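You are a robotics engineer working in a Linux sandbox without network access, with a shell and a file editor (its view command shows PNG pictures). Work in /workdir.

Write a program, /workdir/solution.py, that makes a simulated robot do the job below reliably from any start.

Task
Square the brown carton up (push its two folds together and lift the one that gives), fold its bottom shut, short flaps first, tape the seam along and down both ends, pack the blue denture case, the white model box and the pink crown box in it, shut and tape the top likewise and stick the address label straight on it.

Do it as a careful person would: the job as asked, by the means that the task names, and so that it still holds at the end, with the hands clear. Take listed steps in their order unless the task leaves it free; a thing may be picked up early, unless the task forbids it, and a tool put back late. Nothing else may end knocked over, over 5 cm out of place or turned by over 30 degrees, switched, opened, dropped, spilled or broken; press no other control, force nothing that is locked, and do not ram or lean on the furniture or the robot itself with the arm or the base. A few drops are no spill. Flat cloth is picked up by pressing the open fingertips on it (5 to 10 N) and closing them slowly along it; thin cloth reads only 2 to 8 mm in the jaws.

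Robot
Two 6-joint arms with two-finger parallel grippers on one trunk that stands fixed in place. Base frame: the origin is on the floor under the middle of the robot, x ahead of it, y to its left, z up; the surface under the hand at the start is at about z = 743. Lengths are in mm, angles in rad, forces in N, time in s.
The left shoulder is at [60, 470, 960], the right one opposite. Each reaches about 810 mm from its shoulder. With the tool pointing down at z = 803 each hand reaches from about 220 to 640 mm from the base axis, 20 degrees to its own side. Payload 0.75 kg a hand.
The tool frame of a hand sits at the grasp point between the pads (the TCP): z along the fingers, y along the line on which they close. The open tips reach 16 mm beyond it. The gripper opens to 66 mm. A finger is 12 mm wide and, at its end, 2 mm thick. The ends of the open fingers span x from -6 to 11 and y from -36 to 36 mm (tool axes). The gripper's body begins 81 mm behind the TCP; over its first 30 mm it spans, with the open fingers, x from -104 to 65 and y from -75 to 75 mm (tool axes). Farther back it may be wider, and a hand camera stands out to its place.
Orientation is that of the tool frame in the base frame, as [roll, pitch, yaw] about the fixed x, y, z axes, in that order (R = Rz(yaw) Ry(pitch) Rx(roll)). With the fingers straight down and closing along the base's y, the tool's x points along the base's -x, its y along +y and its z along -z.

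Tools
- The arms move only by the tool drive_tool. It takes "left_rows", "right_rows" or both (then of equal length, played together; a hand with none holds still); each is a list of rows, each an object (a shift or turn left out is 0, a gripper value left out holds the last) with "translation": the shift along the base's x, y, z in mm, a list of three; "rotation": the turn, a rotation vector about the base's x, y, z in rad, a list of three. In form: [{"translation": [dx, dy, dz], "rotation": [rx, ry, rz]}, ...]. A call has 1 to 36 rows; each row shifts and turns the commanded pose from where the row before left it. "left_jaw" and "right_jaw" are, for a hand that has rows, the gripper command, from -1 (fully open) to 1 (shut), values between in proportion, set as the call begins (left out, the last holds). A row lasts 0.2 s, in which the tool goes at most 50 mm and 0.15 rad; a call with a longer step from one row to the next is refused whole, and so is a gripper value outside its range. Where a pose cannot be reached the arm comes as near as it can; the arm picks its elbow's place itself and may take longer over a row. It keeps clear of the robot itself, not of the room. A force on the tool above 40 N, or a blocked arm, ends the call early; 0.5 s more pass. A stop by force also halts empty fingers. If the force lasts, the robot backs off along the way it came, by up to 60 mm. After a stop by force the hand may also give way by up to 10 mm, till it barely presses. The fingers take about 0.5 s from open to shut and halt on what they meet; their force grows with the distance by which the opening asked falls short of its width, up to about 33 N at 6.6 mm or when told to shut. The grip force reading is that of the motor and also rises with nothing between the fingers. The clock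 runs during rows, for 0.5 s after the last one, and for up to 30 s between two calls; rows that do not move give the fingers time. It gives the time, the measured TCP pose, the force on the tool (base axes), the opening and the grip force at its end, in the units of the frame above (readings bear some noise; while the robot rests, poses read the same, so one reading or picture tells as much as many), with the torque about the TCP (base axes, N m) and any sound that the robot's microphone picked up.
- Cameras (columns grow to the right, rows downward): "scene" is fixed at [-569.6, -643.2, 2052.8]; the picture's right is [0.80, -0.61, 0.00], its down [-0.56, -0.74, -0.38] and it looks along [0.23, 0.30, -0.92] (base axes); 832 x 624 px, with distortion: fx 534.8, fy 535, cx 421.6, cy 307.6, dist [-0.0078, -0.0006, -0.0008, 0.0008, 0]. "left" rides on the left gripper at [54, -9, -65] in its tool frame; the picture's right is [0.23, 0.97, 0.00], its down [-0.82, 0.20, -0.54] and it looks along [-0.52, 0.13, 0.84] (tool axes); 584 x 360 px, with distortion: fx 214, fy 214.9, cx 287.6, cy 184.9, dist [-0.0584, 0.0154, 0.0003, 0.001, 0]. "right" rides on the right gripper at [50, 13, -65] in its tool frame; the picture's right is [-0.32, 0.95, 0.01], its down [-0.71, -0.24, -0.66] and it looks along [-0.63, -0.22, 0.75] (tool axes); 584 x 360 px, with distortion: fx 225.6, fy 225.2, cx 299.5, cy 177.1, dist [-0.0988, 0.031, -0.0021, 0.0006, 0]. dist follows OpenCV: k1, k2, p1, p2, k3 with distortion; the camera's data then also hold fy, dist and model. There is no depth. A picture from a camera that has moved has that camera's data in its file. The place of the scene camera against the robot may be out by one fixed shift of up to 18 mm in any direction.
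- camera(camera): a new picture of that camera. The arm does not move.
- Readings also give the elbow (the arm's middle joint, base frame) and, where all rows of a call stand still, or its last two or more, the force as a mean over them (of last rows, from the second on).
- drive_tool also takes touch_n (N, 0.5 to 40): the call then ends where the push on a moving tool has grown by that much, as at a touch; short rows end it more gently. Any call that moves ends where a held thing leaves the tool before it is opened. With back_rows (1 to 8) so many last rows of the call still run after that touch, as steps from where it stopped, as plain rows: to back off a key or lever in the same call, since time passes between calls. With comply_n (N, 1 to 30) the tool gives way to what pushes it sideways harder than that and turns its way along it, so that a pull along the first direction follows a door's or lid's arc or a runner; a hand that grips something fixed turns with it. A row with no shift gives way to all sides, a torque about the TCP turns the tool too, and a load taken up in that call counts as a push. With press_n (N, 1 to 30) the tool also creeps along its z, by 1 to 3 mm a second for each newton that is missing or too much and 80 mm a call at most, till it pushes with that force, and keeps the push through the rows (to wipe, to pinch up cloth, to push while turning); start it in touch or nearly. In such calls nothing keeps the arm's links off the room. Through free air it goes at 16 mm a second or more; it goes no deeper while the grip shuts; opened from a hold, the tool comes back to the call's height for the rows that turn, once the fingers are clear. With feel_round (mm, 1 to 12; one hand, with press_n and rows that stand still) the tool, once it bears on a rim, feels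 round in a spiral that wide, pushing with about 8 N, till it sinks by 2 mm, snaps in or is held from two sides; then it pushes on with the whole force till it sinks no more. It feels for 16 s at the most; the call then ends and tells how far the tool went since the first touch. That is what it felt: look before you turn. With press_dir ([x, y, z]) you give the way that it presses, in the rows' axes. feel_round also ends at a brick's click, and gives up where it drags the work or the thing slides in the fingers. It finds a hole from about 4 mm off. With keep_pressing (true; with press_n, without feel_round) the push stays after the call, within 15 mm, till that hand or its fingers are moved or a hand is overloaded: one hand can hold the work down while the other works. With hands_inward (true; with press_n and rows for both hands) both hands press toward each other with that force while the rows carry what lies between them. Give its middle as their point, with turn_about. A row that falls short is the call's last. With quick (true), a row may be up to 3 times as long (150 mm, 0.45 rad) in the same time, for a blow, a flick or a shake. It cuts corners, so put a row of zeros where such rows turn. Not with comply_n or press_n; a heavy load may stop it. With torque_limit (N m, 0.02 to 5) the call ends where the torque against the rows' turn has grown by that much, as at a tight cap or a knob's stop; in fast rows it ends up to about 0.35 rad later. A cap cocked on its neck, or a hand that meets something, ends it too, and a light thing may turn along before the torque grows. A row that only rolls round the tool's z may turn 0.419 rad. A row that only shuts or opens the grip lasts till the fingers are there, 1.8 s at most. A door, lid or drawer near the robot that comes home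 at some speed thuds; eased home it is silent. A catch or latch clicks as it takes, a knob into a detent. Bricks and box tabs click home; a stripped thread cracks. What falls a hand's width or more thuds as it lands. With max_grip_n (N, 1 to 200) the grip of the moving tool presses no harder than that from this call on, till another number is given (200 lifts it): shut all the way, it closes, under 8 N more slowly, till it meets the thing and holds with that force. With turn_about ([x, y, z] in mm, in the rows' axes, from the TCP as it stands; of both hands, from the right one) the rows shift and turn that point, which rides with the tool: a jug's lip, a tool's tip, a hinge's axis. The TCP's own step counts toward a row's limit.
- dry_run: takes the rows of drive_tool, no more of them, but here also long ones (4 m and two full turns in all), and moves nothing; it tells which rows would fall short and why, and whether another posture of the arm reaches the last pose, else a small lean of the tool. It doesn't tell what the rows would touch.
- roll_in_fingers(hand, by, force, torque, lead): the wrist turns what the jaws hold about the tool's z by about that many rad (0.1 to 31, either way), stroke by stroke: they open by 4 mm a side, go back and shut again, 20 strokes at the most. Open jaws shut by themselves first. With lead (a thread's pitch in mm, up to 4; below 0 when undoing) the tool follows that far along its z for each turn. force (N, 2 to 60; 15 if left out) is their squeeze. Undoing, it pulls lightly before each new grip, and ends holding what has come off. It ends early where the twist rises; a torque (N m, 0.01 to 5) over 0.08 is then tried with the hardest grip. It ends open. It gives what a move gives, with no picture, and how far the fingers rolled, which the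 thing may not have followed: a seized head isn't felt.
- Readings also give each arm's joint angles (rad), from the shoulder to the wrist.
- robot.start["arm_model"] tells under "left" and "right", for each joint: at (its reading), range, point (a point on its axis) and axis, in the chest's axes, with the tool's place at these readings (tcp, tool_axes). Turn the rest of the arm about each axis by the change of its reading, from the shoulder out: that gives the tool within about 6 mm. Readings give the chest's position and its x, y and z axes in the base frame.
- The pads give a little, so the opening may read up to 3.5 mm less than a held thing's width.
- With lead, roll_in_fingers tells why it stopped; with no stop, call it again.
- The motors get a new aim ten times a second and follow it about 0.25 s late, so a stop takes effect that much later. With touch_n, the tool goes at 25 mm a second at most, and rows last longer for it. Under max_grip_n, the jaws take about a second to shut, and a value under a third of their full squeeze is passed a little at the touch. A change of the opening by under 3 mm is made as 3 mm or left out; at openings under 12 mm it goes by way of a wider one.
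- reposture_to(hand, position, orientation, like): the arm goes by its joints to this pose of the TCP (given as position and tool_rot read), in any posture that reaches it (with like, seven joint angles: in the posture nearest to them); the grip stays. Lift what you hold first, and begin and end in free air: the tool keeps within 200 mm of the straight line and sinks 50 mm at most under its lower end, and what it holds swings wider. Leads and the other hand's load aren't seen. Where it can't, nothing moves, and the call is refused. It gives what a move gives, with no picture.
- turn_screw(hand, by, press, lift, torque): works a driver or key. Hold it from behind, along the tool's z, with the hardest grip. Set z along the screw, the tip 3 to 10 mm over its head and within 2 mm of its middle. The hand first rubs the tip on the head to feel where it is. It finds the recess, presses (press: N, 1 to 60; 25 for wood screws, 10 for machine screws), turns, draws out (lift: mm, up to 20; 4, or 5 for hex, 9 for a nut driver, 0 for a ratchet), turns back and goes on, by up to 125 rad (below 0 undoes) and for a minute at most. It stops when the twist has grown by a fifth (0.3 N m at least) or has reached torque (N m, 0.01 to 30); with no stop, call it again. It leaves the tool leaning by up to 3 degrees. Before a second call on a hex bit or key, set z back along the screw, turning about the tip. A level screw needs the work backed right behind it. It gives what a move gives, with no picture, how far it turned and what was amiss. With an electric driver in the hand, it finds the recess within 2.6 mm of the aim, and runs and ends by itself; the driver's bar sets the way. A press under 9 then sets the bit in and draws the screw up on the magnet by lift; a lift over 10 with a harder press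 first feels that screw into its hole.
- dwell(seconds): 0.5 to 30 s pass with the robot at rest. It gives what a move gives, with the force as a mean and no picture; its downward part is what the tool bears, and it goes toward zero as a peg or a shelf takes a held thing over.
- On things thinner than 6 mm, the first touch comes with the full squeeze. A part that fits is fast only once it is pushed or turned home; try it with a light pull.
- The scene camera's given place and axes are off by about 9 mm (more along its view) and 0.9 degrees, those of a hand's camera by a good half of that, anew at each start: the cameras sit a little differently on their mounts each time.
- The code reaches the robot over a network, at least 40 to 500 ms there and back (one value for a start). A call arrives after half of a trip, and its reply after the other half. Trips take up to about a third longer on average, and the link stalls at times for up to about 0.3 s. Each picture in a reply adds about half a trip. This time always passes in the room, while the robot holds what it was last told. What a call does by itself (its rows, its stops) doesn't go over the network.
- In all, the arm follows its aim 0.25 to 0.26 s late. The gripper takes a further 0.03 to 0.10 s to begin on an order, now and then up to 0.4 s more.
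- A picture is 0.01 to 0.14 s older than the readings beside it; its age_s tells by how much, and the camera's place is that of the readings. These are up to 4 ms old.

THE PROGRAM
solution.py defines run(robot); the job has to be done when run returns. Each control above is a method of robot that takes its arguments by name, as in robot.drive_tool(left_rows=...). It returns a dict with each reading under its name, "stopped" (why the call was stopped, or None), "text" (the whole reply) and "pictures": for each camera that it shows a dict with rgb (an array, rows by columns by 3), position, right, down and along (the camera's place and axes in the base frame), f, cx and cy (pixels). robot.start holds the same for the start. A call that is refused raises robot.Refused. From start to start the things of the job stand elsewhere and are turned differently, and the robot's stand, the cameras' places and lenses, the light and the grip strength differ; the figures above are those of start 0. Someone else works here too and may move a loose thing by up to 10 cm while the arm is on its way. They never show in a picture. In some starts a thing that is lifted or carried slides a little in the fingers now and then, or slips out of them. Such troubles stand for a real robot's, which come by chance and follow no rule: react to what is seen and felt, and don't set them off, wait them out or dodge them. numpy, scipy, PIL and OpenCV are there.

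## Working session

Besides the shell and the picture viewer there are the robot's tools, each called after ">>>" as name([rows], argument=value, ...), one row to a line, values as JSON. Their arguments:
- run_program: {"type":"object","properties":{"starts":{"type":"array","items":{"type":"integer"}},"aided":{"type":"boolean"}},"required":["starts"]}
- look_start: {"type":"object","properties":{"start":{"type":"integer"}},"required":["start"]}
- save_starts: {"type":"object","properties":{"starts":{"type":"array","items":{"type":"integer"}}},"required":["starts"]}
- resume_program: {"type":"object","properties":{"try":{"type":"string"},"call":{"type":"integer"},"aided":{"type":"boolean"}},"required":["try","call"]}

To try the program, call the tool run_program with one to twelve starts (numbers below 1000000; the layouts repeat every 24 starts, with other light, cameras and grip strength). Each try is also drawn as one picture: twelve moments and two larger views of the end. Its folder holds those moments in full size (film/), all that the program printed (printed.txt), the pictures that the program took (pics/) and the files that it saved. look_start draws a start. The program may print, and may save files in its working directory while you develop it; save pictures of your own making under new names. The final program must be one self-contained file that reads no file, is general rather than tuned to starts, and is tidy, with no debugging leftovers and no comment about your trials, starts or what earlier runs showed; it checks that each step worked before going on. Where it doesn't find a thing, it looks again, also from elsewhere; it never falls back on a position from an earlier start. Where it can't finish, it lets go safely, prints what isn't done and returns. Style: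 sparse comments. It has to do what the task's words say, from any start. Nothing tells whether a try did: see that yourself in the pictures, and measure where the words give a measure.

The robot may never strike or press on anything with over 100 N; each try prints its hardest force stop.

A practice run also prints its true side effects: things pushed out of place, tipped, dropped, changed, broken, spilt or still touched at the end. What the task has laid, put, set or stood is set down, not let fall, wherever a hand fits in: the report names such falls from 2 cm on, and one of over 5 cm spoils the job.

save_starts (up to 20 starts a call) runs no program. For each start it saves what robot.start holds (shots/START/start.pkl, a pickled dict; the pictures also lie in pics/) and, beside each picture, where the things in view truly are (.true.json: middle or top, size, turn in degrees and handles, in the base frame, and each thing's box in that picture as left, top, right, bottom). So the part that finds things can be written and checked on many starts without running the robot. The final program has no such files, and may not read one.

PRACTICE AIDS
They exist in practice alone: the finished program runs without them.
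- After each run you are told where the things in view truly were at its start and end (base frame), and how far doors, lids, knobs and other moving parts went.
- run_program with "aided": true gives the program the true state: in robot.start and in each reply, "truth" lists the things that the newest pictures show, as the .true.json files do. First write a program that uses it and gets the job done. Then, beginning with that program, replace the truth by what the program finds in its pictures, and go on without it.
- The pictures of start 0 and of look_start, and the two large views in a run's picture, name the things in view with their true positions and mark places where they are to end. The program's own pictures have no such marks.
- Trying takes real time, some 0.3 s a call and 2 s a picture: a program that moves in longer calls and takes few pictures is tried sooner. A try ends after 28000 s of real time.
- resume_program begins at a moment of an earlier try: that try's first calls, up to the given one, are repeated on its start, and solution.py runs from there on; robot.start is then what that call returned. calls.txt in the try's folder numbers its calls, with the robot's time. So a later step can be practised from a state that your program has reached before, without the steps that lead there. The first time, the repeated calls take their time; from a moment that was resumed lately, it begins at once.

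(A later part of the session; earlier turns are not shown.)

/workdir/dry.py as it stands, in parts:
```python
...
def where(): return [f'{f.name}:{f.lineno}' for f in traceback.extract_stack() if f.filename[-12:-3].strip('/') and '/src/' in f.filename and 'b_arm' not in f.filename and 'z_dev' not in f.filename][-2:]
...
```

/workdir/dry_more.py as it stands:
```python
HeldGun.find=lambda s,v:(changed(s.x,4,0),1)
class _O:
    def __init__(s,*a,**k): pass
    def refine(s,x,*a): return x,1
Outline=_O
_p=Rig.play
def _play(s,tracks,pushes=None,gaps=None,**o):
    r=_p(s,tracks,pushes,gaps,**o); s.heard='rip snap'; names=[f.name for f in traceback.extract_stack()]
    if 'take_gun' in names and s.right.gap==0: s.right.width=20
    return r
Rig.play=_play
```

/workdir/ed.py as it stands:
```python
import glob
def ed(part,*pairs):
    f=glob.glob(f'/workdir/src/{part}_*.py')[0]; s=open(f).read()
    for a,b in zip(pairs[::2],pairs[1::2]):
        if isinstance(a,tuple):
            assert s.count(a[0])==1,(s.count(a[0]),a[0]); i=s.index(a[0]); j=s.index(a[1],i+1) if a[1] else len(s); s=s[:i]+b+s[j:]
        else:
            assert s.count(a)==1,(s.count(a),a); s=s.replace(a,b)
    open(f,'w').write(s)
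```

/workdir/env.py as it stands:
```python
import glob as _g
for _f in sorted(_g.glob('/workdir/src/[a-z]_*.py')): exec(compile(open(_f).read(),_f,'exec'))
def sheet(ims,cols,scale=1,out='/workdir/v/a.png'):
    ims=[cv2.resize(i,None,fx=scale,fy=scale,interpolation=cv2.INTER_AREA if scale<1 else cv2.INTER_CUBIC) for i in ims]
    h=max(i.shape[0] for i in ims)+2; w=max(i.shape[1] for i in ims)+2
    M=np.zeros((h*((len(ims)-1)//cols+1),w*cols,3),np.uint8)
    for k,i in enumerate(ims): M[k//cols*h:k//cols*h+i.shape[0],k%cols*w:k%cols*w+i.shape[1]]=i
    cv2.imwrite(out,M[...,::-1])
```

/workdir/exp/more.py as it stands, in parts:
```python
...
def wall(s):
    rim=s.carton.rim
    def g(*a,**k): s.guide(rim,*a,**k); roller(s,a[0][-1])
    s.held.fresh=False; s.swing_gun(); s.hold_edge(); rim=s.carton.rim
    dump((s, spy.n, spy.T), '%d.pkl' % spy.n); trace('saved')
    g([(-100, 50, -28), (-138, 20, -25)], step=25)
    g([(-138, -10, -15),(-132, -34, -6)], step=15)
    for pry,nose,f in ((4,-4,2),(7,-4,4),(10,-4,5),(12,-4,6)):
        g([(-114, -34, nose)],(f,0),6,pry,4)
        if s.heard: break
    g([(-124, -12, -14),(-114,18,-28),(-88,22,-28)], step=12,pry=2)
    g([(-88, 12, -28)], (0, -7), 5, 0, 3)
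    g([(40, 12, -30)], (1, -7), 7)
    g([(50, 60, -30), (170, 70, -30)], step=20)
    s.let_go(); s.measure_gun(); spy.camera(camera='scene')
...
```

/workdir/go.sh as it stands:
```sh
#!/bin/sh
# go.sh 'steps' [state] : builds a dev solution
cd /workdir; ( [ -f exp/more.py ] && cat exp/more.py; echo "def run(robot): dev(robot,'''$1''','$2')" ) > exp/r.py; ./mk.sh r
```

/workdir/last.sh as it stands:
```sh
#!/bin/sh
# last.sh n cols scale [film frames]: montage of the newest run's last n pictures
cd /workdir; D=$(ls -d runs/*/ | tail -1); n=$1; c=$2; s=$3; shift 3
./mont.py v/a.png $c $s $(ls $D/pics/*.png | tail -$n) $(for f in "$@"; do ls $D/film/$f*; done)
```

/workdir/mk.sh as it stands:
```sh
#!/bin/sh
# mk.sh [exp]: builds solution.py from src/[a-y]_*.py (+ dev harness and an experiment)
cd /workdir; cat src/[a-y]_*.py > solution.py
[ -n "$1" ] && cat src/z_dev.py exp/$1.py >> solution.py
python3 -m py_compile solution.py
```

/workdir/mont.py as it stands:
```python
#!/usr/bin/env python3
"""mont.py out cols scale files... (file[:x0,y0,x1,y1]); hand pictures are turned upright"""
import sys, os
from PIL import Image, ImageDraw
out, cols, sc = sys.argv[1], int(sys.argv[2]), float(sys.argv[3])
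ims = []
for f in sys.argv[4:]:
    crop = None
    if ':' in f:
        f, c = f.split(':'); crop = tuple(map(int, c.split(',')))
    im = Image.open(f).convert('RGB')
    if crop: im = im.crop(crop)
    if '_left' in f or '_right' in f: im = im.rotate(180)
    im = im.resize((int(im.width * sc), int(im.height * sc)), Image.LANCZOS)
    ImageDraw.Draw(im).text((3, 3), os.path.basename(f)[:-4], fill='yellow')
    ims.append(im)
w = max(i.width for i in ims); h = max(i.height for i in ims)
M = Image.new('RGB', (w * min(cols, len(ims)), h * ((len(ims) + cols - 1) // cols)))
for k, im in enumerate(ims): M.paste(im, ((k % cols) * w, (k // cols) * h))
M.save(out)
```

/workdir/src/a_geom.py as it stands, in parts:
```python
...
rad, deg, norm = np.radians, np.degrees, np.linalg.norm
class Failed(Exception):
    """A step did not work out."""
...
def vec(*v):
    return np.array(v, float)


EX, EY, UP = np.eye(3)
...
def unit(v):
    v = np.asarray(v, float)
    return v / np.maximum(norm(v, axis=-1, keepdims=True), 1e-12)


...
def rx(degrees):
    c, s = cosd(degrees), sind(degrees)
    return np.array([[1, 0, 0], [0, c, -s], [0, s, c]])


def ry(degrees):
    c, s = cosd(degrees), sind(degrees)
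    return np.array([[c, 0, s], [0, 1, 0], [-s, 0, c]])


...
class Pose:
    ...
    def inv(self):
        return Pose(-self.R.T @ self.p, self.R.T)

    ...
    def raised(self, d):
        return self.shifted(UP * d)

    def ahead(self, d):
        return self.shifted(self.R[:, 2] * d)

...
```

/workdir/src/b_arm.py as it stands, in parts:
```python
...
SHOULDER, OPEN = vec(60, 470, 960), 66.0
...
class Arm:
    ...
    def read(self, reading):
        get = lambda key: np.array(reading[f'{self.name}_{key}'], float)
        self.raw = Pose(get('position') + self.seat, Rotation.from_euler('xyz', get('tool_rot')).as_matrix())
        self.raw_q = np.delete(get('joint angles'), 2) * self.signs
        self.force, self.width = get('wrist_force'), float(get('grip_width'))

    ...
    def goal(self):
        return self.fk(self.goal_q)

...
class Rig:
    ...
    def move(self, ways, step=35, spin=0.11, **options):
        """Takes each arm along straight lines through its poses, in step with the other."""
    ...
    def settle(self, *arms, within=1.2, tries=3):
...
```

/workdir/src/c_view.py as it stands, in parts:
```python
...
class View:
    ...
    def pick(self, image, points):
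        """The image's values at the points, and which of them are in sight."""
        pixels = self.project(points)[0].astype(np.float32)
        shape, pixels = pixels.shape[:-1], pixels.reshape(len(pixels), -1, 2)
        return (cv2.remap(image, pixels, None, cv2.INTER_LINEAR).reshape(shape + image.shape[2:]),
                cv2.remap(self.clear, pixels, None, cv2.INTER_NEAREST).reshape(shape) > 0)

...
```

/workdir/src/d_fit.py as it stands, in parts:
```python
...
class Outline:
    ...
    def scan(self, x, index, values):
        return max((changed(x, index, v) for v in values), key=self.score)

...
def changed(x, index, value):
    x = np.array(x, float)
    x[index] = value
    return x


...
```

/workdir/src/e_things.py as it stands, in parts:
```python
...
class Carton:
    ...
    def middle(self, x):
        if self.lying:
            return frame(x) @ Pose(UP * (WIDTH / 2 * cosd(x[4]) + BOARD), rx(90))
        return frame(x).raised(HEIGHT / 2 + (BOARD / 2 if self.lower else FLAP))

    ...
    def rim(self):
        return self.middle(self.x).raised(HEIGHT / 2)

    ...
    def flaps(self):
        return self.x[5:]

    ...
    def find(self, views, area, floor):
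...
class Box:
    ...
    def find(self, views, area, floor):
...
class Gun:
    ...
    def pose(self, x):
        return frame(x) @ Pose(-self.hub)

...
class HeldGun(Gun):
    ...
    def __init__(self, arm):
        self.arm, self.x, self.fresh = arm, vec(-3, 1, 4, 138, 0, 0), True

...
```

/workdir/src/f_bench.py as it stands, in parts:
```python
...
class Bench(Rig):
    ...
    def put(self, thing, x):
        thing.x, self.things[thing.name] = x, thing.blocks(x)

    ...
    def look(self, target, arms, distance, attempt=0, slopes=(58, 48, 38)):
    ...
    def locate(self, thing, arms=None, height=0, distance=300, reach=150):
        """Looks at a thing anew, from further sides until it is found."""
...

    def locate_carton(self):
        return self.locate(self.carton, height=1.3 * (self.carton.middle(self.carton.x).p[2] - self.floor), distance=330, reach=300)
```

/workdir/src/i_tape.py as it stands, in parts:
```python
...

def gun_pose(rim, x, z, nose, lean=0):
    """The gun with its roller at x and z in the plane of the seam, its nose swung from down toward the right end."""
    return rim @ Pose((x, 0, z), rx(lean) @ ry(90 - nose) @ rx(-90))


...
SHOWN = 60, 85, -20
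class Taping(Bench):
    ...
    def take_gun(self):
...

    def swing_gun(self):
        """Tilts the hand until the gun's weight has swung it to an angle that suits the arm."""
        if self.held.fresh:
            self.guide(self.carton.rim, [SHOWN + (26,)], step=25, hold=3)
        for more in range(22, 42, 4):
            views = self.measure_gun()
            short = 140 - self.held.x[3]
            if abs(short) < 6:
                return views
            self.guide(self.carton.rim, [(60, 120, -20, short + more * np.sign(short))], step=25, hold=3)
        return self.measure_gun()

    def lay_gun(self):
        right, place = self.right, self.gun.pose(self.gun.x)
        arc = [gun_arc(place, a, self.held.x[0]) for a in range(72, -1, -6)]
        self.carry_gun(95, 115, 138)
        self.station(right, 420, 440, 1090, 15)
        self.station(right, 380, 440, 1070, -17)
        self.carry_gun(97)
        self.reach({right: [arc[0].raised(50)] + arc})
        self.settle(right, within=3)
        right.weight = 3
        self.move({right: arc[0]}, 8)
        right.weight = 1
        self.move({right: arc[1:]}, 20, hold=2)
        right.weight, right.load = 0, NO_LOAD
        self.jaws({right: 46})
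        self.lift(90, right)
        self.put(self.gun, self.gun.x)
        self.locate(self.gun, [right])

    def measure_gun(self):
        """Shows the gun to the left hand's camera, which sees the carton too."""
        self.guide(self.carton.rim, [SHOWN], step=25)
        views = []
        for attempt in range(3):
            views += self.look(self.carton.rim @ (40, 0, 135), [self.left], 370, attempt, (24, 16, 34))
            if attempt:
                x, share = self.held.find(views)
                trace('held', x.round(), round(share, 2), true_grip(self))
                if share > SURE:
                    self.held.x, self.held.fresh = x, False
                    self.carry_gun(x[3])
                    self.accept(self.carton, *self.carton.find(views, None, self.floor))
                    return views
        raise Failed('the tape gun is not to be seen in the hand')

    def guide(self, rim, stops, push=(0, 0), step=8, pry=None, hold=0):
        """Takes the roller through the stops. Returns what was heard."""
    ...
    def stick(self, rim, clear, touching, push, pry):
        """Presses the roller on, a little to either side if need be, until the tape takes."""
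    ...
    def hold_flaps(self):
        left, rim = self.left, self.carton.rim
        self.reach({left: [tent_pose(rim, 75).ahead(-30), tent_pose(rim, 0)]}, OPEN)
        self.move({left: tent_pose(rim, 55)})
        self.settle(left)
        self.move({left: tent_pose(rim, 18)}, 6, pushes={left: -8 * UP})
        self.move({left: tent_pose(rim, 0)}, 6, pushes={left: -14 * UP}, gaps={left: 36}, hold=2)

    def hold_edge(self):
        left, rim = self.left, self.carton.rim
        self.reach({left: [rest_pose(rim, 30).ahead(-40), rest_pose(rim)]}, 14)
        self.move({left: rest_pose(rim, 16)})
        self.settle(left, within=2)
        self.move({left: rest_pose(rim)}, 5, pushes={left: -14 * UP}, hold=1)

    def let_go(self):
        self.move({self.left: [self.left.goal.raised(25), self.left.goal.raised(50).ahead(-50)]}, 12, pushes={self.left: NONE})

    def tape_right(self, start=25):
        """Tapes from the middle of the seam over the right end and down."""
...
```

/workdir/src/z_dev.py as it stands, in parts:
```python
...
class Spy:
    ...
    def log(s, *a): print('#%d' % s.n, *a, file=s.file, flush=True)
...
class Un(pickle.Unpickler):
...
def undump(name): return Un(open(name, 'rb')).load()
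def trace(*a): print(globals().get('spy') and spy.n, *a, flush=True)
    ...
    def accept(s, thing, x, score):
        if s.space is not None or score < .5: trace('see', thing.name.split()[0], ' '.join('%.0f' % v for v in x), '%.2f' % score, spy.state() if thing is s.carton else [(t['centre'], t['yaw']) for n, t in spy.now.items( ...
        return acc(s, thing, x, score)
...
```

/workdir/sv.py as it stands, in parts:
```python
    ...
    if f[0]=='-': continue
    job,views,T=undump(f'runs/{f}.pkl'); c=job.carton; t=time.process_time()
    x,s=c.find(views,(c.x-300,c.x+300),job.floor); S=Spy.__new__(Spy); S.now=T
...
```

View /workdir/v/a.png

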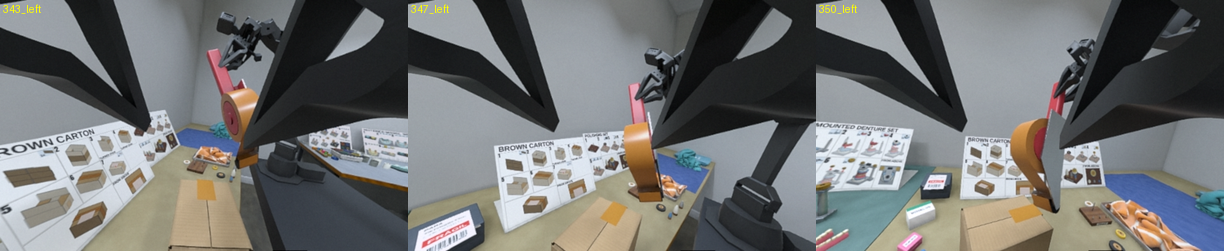

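```bash
cd /workdir && python3 - <<'E'
from ed import ed
ed('e',"        self.arm, self.x, self.fresh = arm, vec(-3, 1, 4, 138, 0, 0), True","        self.arm, self.x = arm, vec(-3, 1, 4, 138, 0, 0)")
ed('i',"def gun_pose(rim, x, z, nose, lean=0):","def gun_pose(rim, x, z, nose):","rx(lean) @ ry(90","ry(90",
"                    self.held.x, self.held.fresh = x, False\n","                    self.held.x = x\n",
("\n    def swing_gun","    def lay_gun"),'''        self.tilt_gun(26)

    def tilt_gun(self, angle):
        pivot = Pose(self.right.goal.ahead(-120).p, self.carton.rim.R)
        tilted = pivot @ Pose(R=rx(angle)) @ pivot.inv() @ self.right.goal
        self.move({self.right: tilted.raised(30 * (angle < 0))}, spin=0.06, hold=3)

    def swing_gun(self):
        """Tilts the hand until the gun's weight has swung it to an angle that suits the arm."""
        self.measure_gun()
        for more in range(22, 42, 4):
            short = 140 - self.held.x[3]
            if abs(short) < 6:
                break
            self.tilt_gun(short + more * np.sign(short))
            self.measure_gun()

''',"""                    self.accept(self.carton, *self.carton.find(views, None, self.floor))
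                    return views
""","""                    self.guide(self.carton.rim, [SHOWN], step=25)
                    return
""",'''"""Shows the gun to the left hand's camera, which sees the carton too."""''','''"""Shows the gun to the left hand's camera."""''')
ed('f',"""    def locate_carton(self):
        return self.locate(self.carton, height=1.3 * (self.carton.middle(self.carton.x).p[2] - self.floor), distance=330, reach=300)""",
"""    def locate_carton(self):
        height = 1.3 * (self.carton.middle(self.carton.x).p[2] - self.floor)
        return self.locate(self.carton, [arm for arm in self.arms if not len(arm.load)], height, 330, 300)""")
s=open('exp/more.py').read().replace("s.held.fresh=False; s.swing_gun(); ","s.swing_gun(); s.locate_carton(); ")
open('exp/more.py','w').write(s)
E
./go.sh 'wall lay_gun locate_carton' 069_start3/fail
```

```text
(no output)
```

>>> resume_program(try="069_start3", call=296, aided=true)

```text
start 3: the program ran to its end; ended at 694 s after 83 calls; force stops 0; side effects: none; picture: runs/071_start3/film.png
truly, at the start (base frame, mm): brown carton middle [384.0, -32.0, 743.0], turned -72.0 degrees; blue denture case middle [373.0, 136.0, 761.0], turned 132.0 degrees; brown carton inside top [347.0, -44.0, 815.0], turned -72.0 degrees; white model box middle [559.0, 181.0, 765.0], turned -59.0 degrees; pink crown box middle [458.0, 172.0, 754.0], turned 147.0 degrees; address label middle [696.0, 163.0, 816.0], turned -87.0 degrees; brown carton back bottom flap middle [351.0, -190.0, 752.0], turned to 0.0 degrees (shut 90.0, open 0.0); brown carton front bottom flap middle [307.0, -57.0, 743.0], turned to 0.0 degrees (shut 90.0, open 0.0); brown carton left bottom flap middle [301.0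, -28.0, 749.0], turned to 0.0 degrees (shut 90.0, open 0.0); brown carton back wall middle [428.0, -164.0, 752.0], turned to 178.0 degrees (shut 90.0, open 0.0); brown carton left wall middle [375.0, -3.0, 749.0], turned to 2.0 degrees (shut 90.0, open 0.0); brown carton right bottom flap middle [365.0, -217.0, 745.0], turned to -0.0 degrees (shut 90.0, open 0.0); brown carton left top flap middle [448.0, 21.0, 749.0], turned to 0.0 degrees (shut 90.0, open 0.0); brown carton right wall middle [438.0, -193.0, 745.0], turned to 2.0 degrees (shut 90.0, open 0.0); brown carton back top flap middle [506.0, -139.0, 752.0], turned to 0.0 degrees (shut 90.0, open 0.0); brown carton front top flap middle [461.0, -6.0, 743.0], turned to 0.0 degrees (shut 90.0, open 0.0)
truly, at the end (base frame, mm): brown carton middle [300.0, -100.0, 858.0], turned -77.0 degrees; blue denture case middle [373.0, 136.0, 761.0], turned 132.0 degrees; brown carton inside top [370.0, -85.0, 897.0], turned -77.0 degrees; white model box middle [559.0, 181.0, 765.0], turned -59.0 degrees; pink crown box middle [458.0, 172.0, 754.0], turned 147.0 degrees; address label middle [696.0, 163.0, 816.0], turned -87.0 degrees; brown carton left bottom flap middle [356.0, -20.0, 899.0], turned to 89.9 degrees (shut 90.0, open 0.0); brown carton front bottom flap middle [335.0, -93.0, 903.0], turned to 90.2 degrees (shut 90.0, open 0.0); brown carton right bottom flap middle [384.0, -150.0, 899.0], turned to 89.9 degrees (shut 90.0, open 0.0); brown carton back bottom flap middle [405.0, -77.0, 903.0], turned to 90.3 degrees (shut 90.0, open 0.0); brown carton left wall middle [348.0, 15.0, 858.0], turned to 89.8 degrees (shut 90.0, open 0.0); brown carton right wall middle [392.0, -184.0, 858.0], turned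 to 89.8 degrees (shut 90.0, open 0.0); brown carton back wall middle [440.0, -69.0, 858.0], turned to 90.2 degrees (shut 90.0, open 0.0); brown carton left top flap middle [348.0, 15.0, 780.0], turned to -0.0 degrees (shut 90.0, open 0.0); brown carton front top flap middle [300.0, -100.0, 776.0], turned to 0.6 degrees (shut 90.0, open 0.0); brown carton right top flap middle [392.0, -184.0, 780.0], turned to 0.0 degrees (shut 90.0, open 0.0)
truly, parts that move: brown carton back bottom flap turns from 90 (shut) to 0 (open) degrees: 0 at the start, 0 to 90.3 on the way, 90.3 at the end; brown carton front bottom flap turns from 90 (shut) to 0 (open) degrees: 0 at the start, 0 to 90.2 on the way, 90.2 at the end; brown carton left bottom flap turns from 90 (shut) to 0 (open) degrees: 0 at the start, 0 to 90 on the way, 89.9 at the end; brown carton back wall turns from 90 (shut) to 0 (open) degrees: 178 at the start, 90.1 to 178 on the way, 90.2 at the end; brown carton left wall turns from 90 (shut) to 0 (open) degrees: 2 at the start, 2 to 89.9 on the way, 89.8 at the end; brown carton right bottom flap turns from 90 (shut) to 0 (open) degrees: -0 at the start, -0 to 90 on the way, 89.9 at the end; brown carton left top flap turns from 90 (shut) to 0 (open) degrees: 0 at the start, 0 to 0 on the way, -0 at the end; brown carton right wall turns from 90 (shut) to 0 (open) degrees: 2 at the start, 2 to 89.9 on the way, 89.8 at the end
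303 held [ -8.   2.   6. 151.  -0.  -0.] 0.61 true swing 152 pry -1 h [ 7.  3. 20.]
312 held [ -8.   1.   5. 142.  -1.   0.] 0.53 true swing 144 pry -0 h [ 7.  3. 21.]
319 see carton 371 -87 742 -78 2 82 97 27 12 0.54 C=[300, -100, 858] y-77 t90 fb=90 kb=90 lb=90 lw=89 rb=90
324 saved
327 (-138, 20, -25) '' roller [-141.   -5.   18.] pry -1 nose -25 lag [-1.  1.  1.] swing 144
330 (-132, -34, -6) '' roller [-136.   -6.  -36.] pry -1 nose -6 lag [-2.  0.  1.] swing 143
333 (-114, -34, -4) '' roller [-116.   -5.  -34.] pry 2 nose -4 lag [-1. -1. -2.] swing 143
336 (-114, -34, -4) '' roller [-117.   -2.  -34.] pry 5 nose -4 lag [-3. -3. -3.] swing 144
339 (-114, -34, -4) 'heard: rip' roller [-116.   -3.  -33.] pry 8 nose -4 lag [-5. -6. -4.] swing 144
342 (-88, 22, -28) '' roller [-84.  -4.  12.] pry 0 nose -26 lag [-1. -0.  2.] swing 143
345 (-88, 12, -28) 'heard: rip' roller [-93.  -4.  10.] pry -0 nose -28 lag [-1.  0. -1.] swing 144
348 (40, 12, -30) 'heard: rip, rip, rip' roller [31. -2. 10.] pry 1 nose -31 lag [-2.  0. -0.] swing 144
351 (170, 70, -30) 'heard: rip, snap' roller [167.   1.  66.] pry 0 nose -29 lag [-1.  1.  0.] swing 143
359 held [-14.   2.   4. 142.  -0.   1.] 0.62 true swing 144 pry -1 h [11.  4. 24.]
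361 == wall cpu 4
374 see tape 479 -354 770 14 0.65 [([446.0, -367.0, 770.0], 14.0)]
374 == lay_gun cpu 5
379 see carton 372 -90 742 -79 1 83 93 26 7 0.46 C=[300, -100, 858] y-77 t90 fb=90 kb=90 lb=89 lw=89 rb=89
379 == locate_carton cpu 6
```

```bash
cd /workdir && ./last.sh 6 3 0.7
```

```text
(no output)
```

View /workdir/v/a.png

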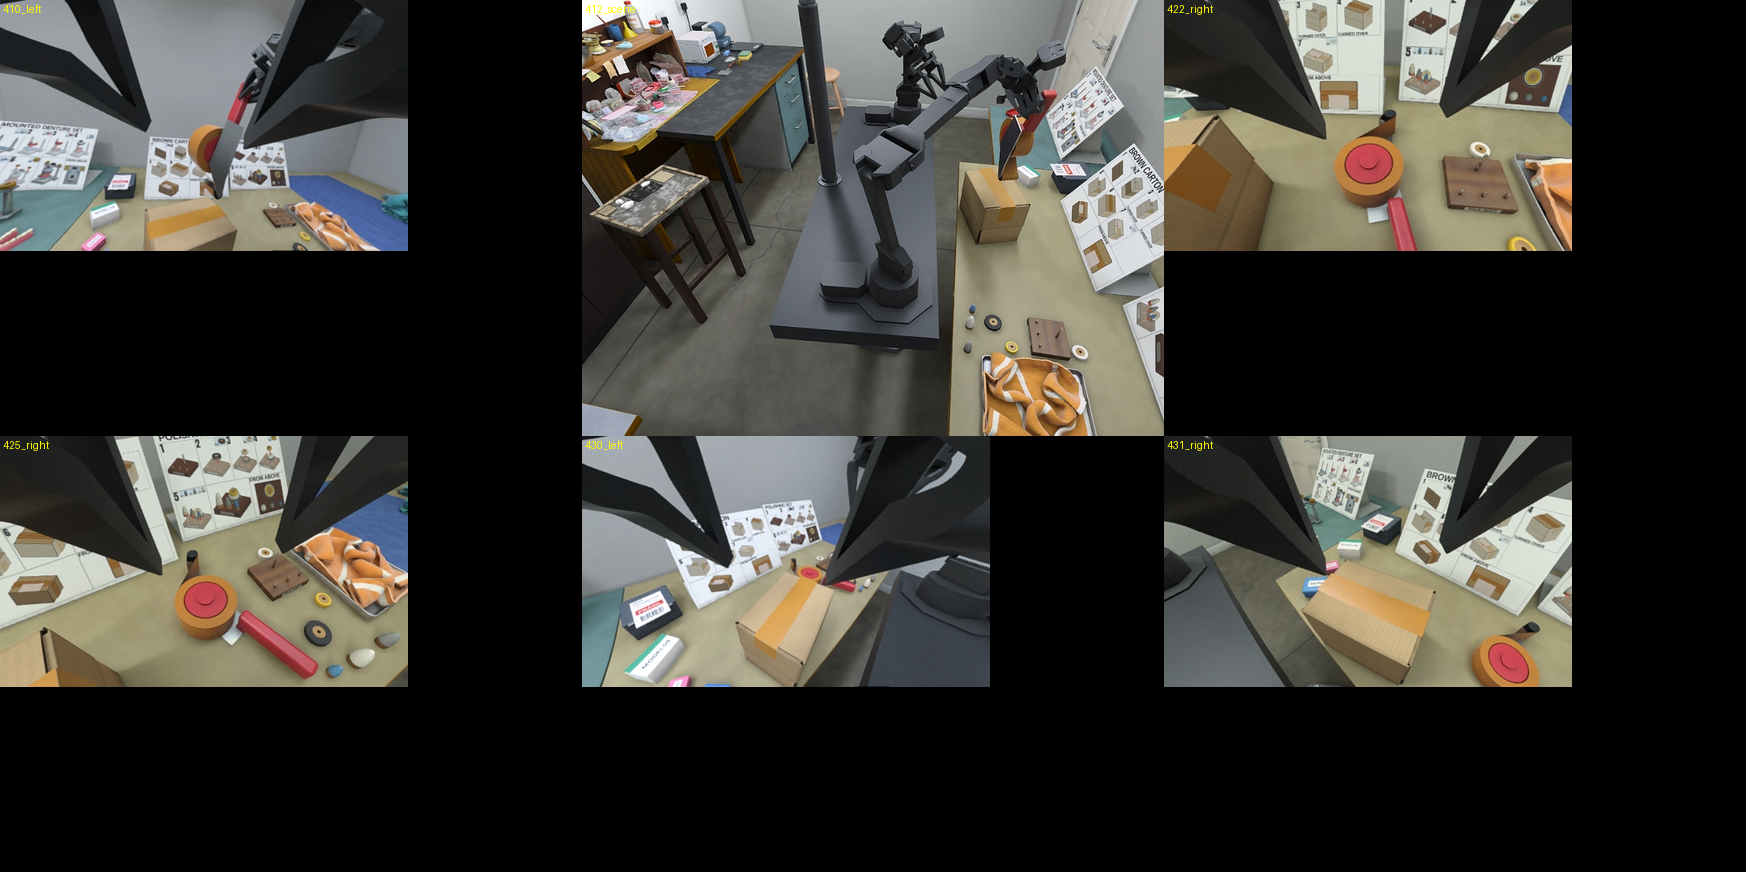

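```bash
cd /workdir; export OMP_NUM_THREADS=1; python3 - <<'E'
exec(open('t1.py').read())
ims=[]
for f in ('071_start3/v379','071_start3/v316'):
    job,views,T=undump(f'runs/{f}.pkl'); c=job.carton; c.x[5:]=90; c.x,s=c.find(views,None,job.floor); print(c.x,s)
    rim=c.rim
    path=[(vec(-104,0,-d),-EX) for d in range(80,0,-1)]+[(vec(x,0,2),UP) for x in range(-104,105)]+[(vec(104,0,-d),EX) for d in range(1,81)]
    P=np.array([p for p,n in path])[None]+np.arange(-60,61)[:,None,None]*EY; N=np.array([n for p,n in path])@rim.R.T
    for v in views:
        rgb,seen=v.pick(v.rgb,rim@P); fac=(unit(v.pose.p-rim@P[60])*N).sum(1); ims.append(rgb*(seen&(fac>0.1))[...,None])
        t,_=v.pick(v.tone,rim@P); col=t[...,1]+t[...,2]; d=col[48:73].mean(0)-np.r_[col[10:26],col[95:111]].mean(0)
        print(fac[[40,180,-40]],(100*d*(fac>0.1))[::8].round().astype(int))
sheet(ims,2,1.5)
E
```

```text
[370.5 -88.2 741.4 -77.9   1.3  79.1  88.6  89.4  64.8] 0.5055970149253731
[ 0.3  0.8 -0.7] [  0   1   1   1   3  24  69  83  88  88  69  78  76  79  80  84  85  88  90  92  95  97  99 100 102 102 104 105 105 107 107 108 109 111 112 113  97   0   0   0   0   0
   0   0   0   0   0]
[-0.5  0.8 -0. ] [ 0  0  0  0  0  0  0  0  0  0 15 32 27 27 29 31 34 36 40 42 45 48 51 54 57 61 66 69 72 77 80 84 87 89 93 96 67  0  0  0  0  0  0  0  0  0  0]
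[370.2 -88.3 741.  -77.8   0.5  87.4  87.5  89.4  91.2] 0.74609375
[ 0.3  0.8 -0.7] [  2   0   1   1   1   1   1   2   0   1   0   2  -1  -2  -1  -1  -1  -1  -1   0   1   1   2   2   2  33 116 117 114 111 110 109 109 110 109 110  45   0   0   0   0   0
   0   0   0   0   0]
```

View /workdir/v/a.png

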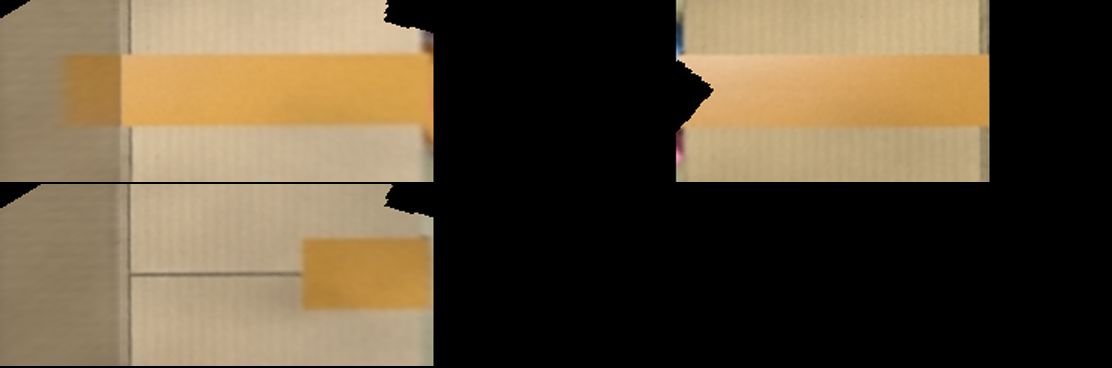

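```bash
cd /workdir && rm exp/more.py; python3 - <<'E'
from ed import ed
ed('e',"""                x = outline.scan(x, 5 + side, np.arange(max(x[5 + side] - 36, -15), min(x[5 + side] + 36, 96), 3))
""","""                angles = [a for a in range(-12, 91, 3) if side >= NEAR or abs(a - x[5 + side]) < 36]
                x = outline.scan(x, 5 + side, angles)
""")
ed('i',("    def stick(self","    def hold_flaps"),'''    def stick(self, rim, clear, touching, push, pry):
        """Presses the roller on, a little to either side if need be, until the tape takes. Returns that line."""
        loose = self.held.x[4]
        for harder, y in ((1, 0), (1.2, 0), (1.15, 9), (1.15, -9)):
            line = rim @ Pose(EY * y)
            self.guide(line, [clear], pry=loose)
            self.settle(self.right, within=2)
            if 'rip' in self.guide(line, [touching], vec(*push) * harder, 6, pry * harder, 4):
                trace('stick', touching, harder, y)
                return line
        self.guide(rim, [clear], pry=loose)

''',("    def tape_right",""),'''    def tape_right(self):
        """Tapes from the middle of the seam over the right end and down."""
        rim = self.carton.rim
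        self.hold_flaps()
        if line := self.stick(rim, (22, 35, -30), (22, 12, -30), (0, -7), -1):
            self.guide(line, [(94, 12, -30)], (1, -7), 6)
            self.guide(line, [(128, 16, -35), (132, 6, -82), (130, -20, -82)], step=14, pry=-3)
            if line := self.stick(line @ Pose(-5 * EY), (126, -20, -82), (114, -20, -82), (-5, 0), -6):
                self.guide(line, [(114, -50, -82)], (-6, 0), 4, hold=1)
            self.guide(rim, [(150, -45, -76), (225, -35, -68), (215, 70, -30)], step=14)
            self.put(self.carton, changed(self.carton.x, range(5, 9), 90))

    def tape_left(self):
        """Tapes up the left end and along the seam."""
        rim = self.carton.rim
        self.hold_edge()
        over = [(-100, 50, -28), (-138, 20, -25), (-138, -10, -15)]
        self.guide(rim, over, step=25)
        if line := self.stick(rim, (-132, -43, -6), (-114, -43, -4), (5, 0), 10):
            self.guide(line, [(-124, -12, -14), (-114, 22, -28), (-90, 26, -28)], step=12, pry=1)
            if line := self.stick(rim, (-88, 20, -28), (-88, 12, -28), (0, -7), 0):
                self.guide(line, [(50, 12, -30)], (1, -7), 7)
            self.guide(rim, [(60, 60, -30), (180, 70, -30)], step=20)
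        else:
            self.guide(rim, over[::-1], step=25)

    def bare_spots(self):
        """The places along the seam and down the ends, from the middle, that show no tape."""
        views, rim = self.locate_carton(), self.carton.rim
        for arm in self.arms:
            views += self.look(rim @ (-104 * arm.side, 0, -10), [arm], 290, 2, (40, 48, 32))
        along = np.array([s for s in range(-136, 137, 4) if not 96 < abs(s) < 112])
        down = np.maximum(abs(along) - 104, 0)
        path = np.column_stack([np.clip(along, -104, 104), 0 * along, -down])
        normals = np.where(down[:, None] > 0, np.sign(along)[:, None] * EX, UP) @ rim.R.T
        taped = False
        for view in views:
            tone, seen = view.pick(view.tone, rim @ (path + vec(-12, -6, 6, 12, -44, -36, 36, 44)[:, None, None] * EY))
            warmth, facing = tone[..., 1:].sum(-1), (unit(view.pose.p - rim @ path) * normals).sum(1)
            taped |= seen.all(0) & (facing > 0.2) & (warmth[:4].mean(0) - warmth[4:].mean(0) > 0.22)
        return along[~taped]

    def tape(self):
        pieces = [self.tape_right, self.tape_left]
        for _ in range(4):
            self.take_gun()
            for piece in pieces:
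                self.swing_gun()
                self.locate_carton()
                if piece == self.tape_right or self.carton.flaps[NEAR:].min() > 75:
                    piece()
                    self.let_go()
            self.measure_gun()
            self.lay_gun()
            bare = self.bare_spots()
            trace('bare', bare)
            pieces = [piece for piece, end in ((self.tape_right, 1), (self.tape_left, -1)) if (end * (bare - 30) > 0).any()]
            if not pieces:
                return
        raise Failed('the tape does not cover the seam')

''',"((-132, -34, -4), (-138, 20, -25),","((-132, -43, -2), (-138, 20, -25),")
ed('g',"            trace('unfold', slope, round(shut, 1), round(apart - norm(diagonal), 1), (flat.R.T @ right.lag).round())\n","",
"        shut = norm(right.pose @ (-2, 0, 16) - left.pose @ (-2, 0, 16))\n","",
"                self.move({right: folds(slide=part","                trace('unfold failed', slope, round(apart - norm(diagonal), 1), self.stopped)\n                self.move({right: folds(slide=part")
ed('h',"        trace('shove', round(force, 1), round(lag))\n","")
ed('z',"def trace(*a): print(globals().get('spy') and spy.n, *a, flush=True)","""def trace(*a):
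    if 'spy' not in globals(): return print(*a)
    spy.log('>', *a)
    if a[0] == 'FAILED': print(spy.n, *a)""")
E
cat > tr.sh <<'E'
#!/bin/sh
# tr.sh run [pattern]: trace lines of the runs
cd /workdir; for d in runs/$1*; do echo "## $d"; grep -E '^#[0-9]+ (>|REFUSED|   stopped)' $d/log.txt | grep -E "${2:-.}" | sed 's/^#//; s/ > / /; s/; the commanded.*//; s/(the readings.*//' | cut -c1-150; done
E
chmod +x tr.sh
cat >> dry_more.py <<'E'
Taping.bare_spots=lambda s:(s.locate_carton(),[s.look(s.carton.rim @ (-104 * a.side, 0, -10), [a], 290, 2, (40, 48, 32)) for a in s.arms],vec())[2]
E
export OMP_NUM_THREADS=1; S='square stand_on_top fold_short_flaps start_long_flaps crease_long_flaps tape'; python3 dry.py "$S" 0 1 2 3 5 7 9 10 14 17 20 | grep -v "^   turn" | cut -c1-150 | head -50; ./go.sh "survey $S"
```

```text
    left room 0.03 jump 0.04 wrist 0.37 [-64.  68.  45. -18.  21.  23.] ['square:120', 'unfold:99']
0 sim 382s calls 164 pics 29 cpu 2.4
    left room 0.36 jump 0.52 wrist 0.30 [-58.  28.  82. -20.  34.  31.] ['fold_short_flaps:89']
1 sim 398s calls 171 pics 31 cpu 2.9
   FAILED tape the work is out of reach of the right arm ['tape:205', 'take_gun:43', 'approach:136', 'reach:303']
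2 sim 226s calls 108 pics 14 cpu 2.6
3 sim 397s calls 172 pics 31 cpu 2.3
    right room 0.03 jump 0.19 wrist 1.23 [13. 46. 19.  1. 88. -3.] ['tape:205', 'take_gun:53']
    right room 0.04 jump 0.04 wrist 1.04 [13. 44. 21.  1. 87. -1.] ['tape:205', 'take_gun:67']
5 sim 401s calls 171 pics 31 cpu 2.4
7 sim 403s calls 174 pics 31 cpu 2.6
9 sim 397s calls 171 pics 31 cpu 2.2
   FAILED tape the work is out of reach of the right arm ['tape:205', 'take_gun:43', 'approach:136', 'reach:303']
10 sim 229s calls 108 pics 14 cpu 2.2
14 sim 392s calls 172 pics 31 cpu 2.7
17 sim 403s calls 175 pics 31 cpu 2.7
    left room 0.30 jump 0.62 wrist 0.27 [-60.  35.  71. -16.  37.  25.] ['fold_short_flaps:89']
20 sim 399s calls 170 pics 31 cpu 2.8
```

```bash
cd /workdir && python3 - <<'E'
from ed import ed
ed('i',"    return gun @ Pose(vec(10, 36, -28)","    drawn = np.clip(norm((gun.p - SHOULDER * (1, -1, 1))[:2]) - 550, 0, 140) * min(angle / 36, 1)\n    return gun @ Pose(vec(10 - drawn, 36, -28)")
E
export OMP_NUM_THREADS=1; S='square stand_on_top fold_short_flaps start_long_flaps crease_long_flaps tape'; python3 dry.py "$S" 2 5 10 | grep -v "^   turn" | cut -c1-150 | head -50; ./go.sh "survey $S"
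```

```text
2 sim 393s calls 172 pics 31 cpu 2.7
5 sim 396s calls 171 pics 31 cpu 3.0
10 sim 398s calls 172 pics 31 cpu 3.4
```

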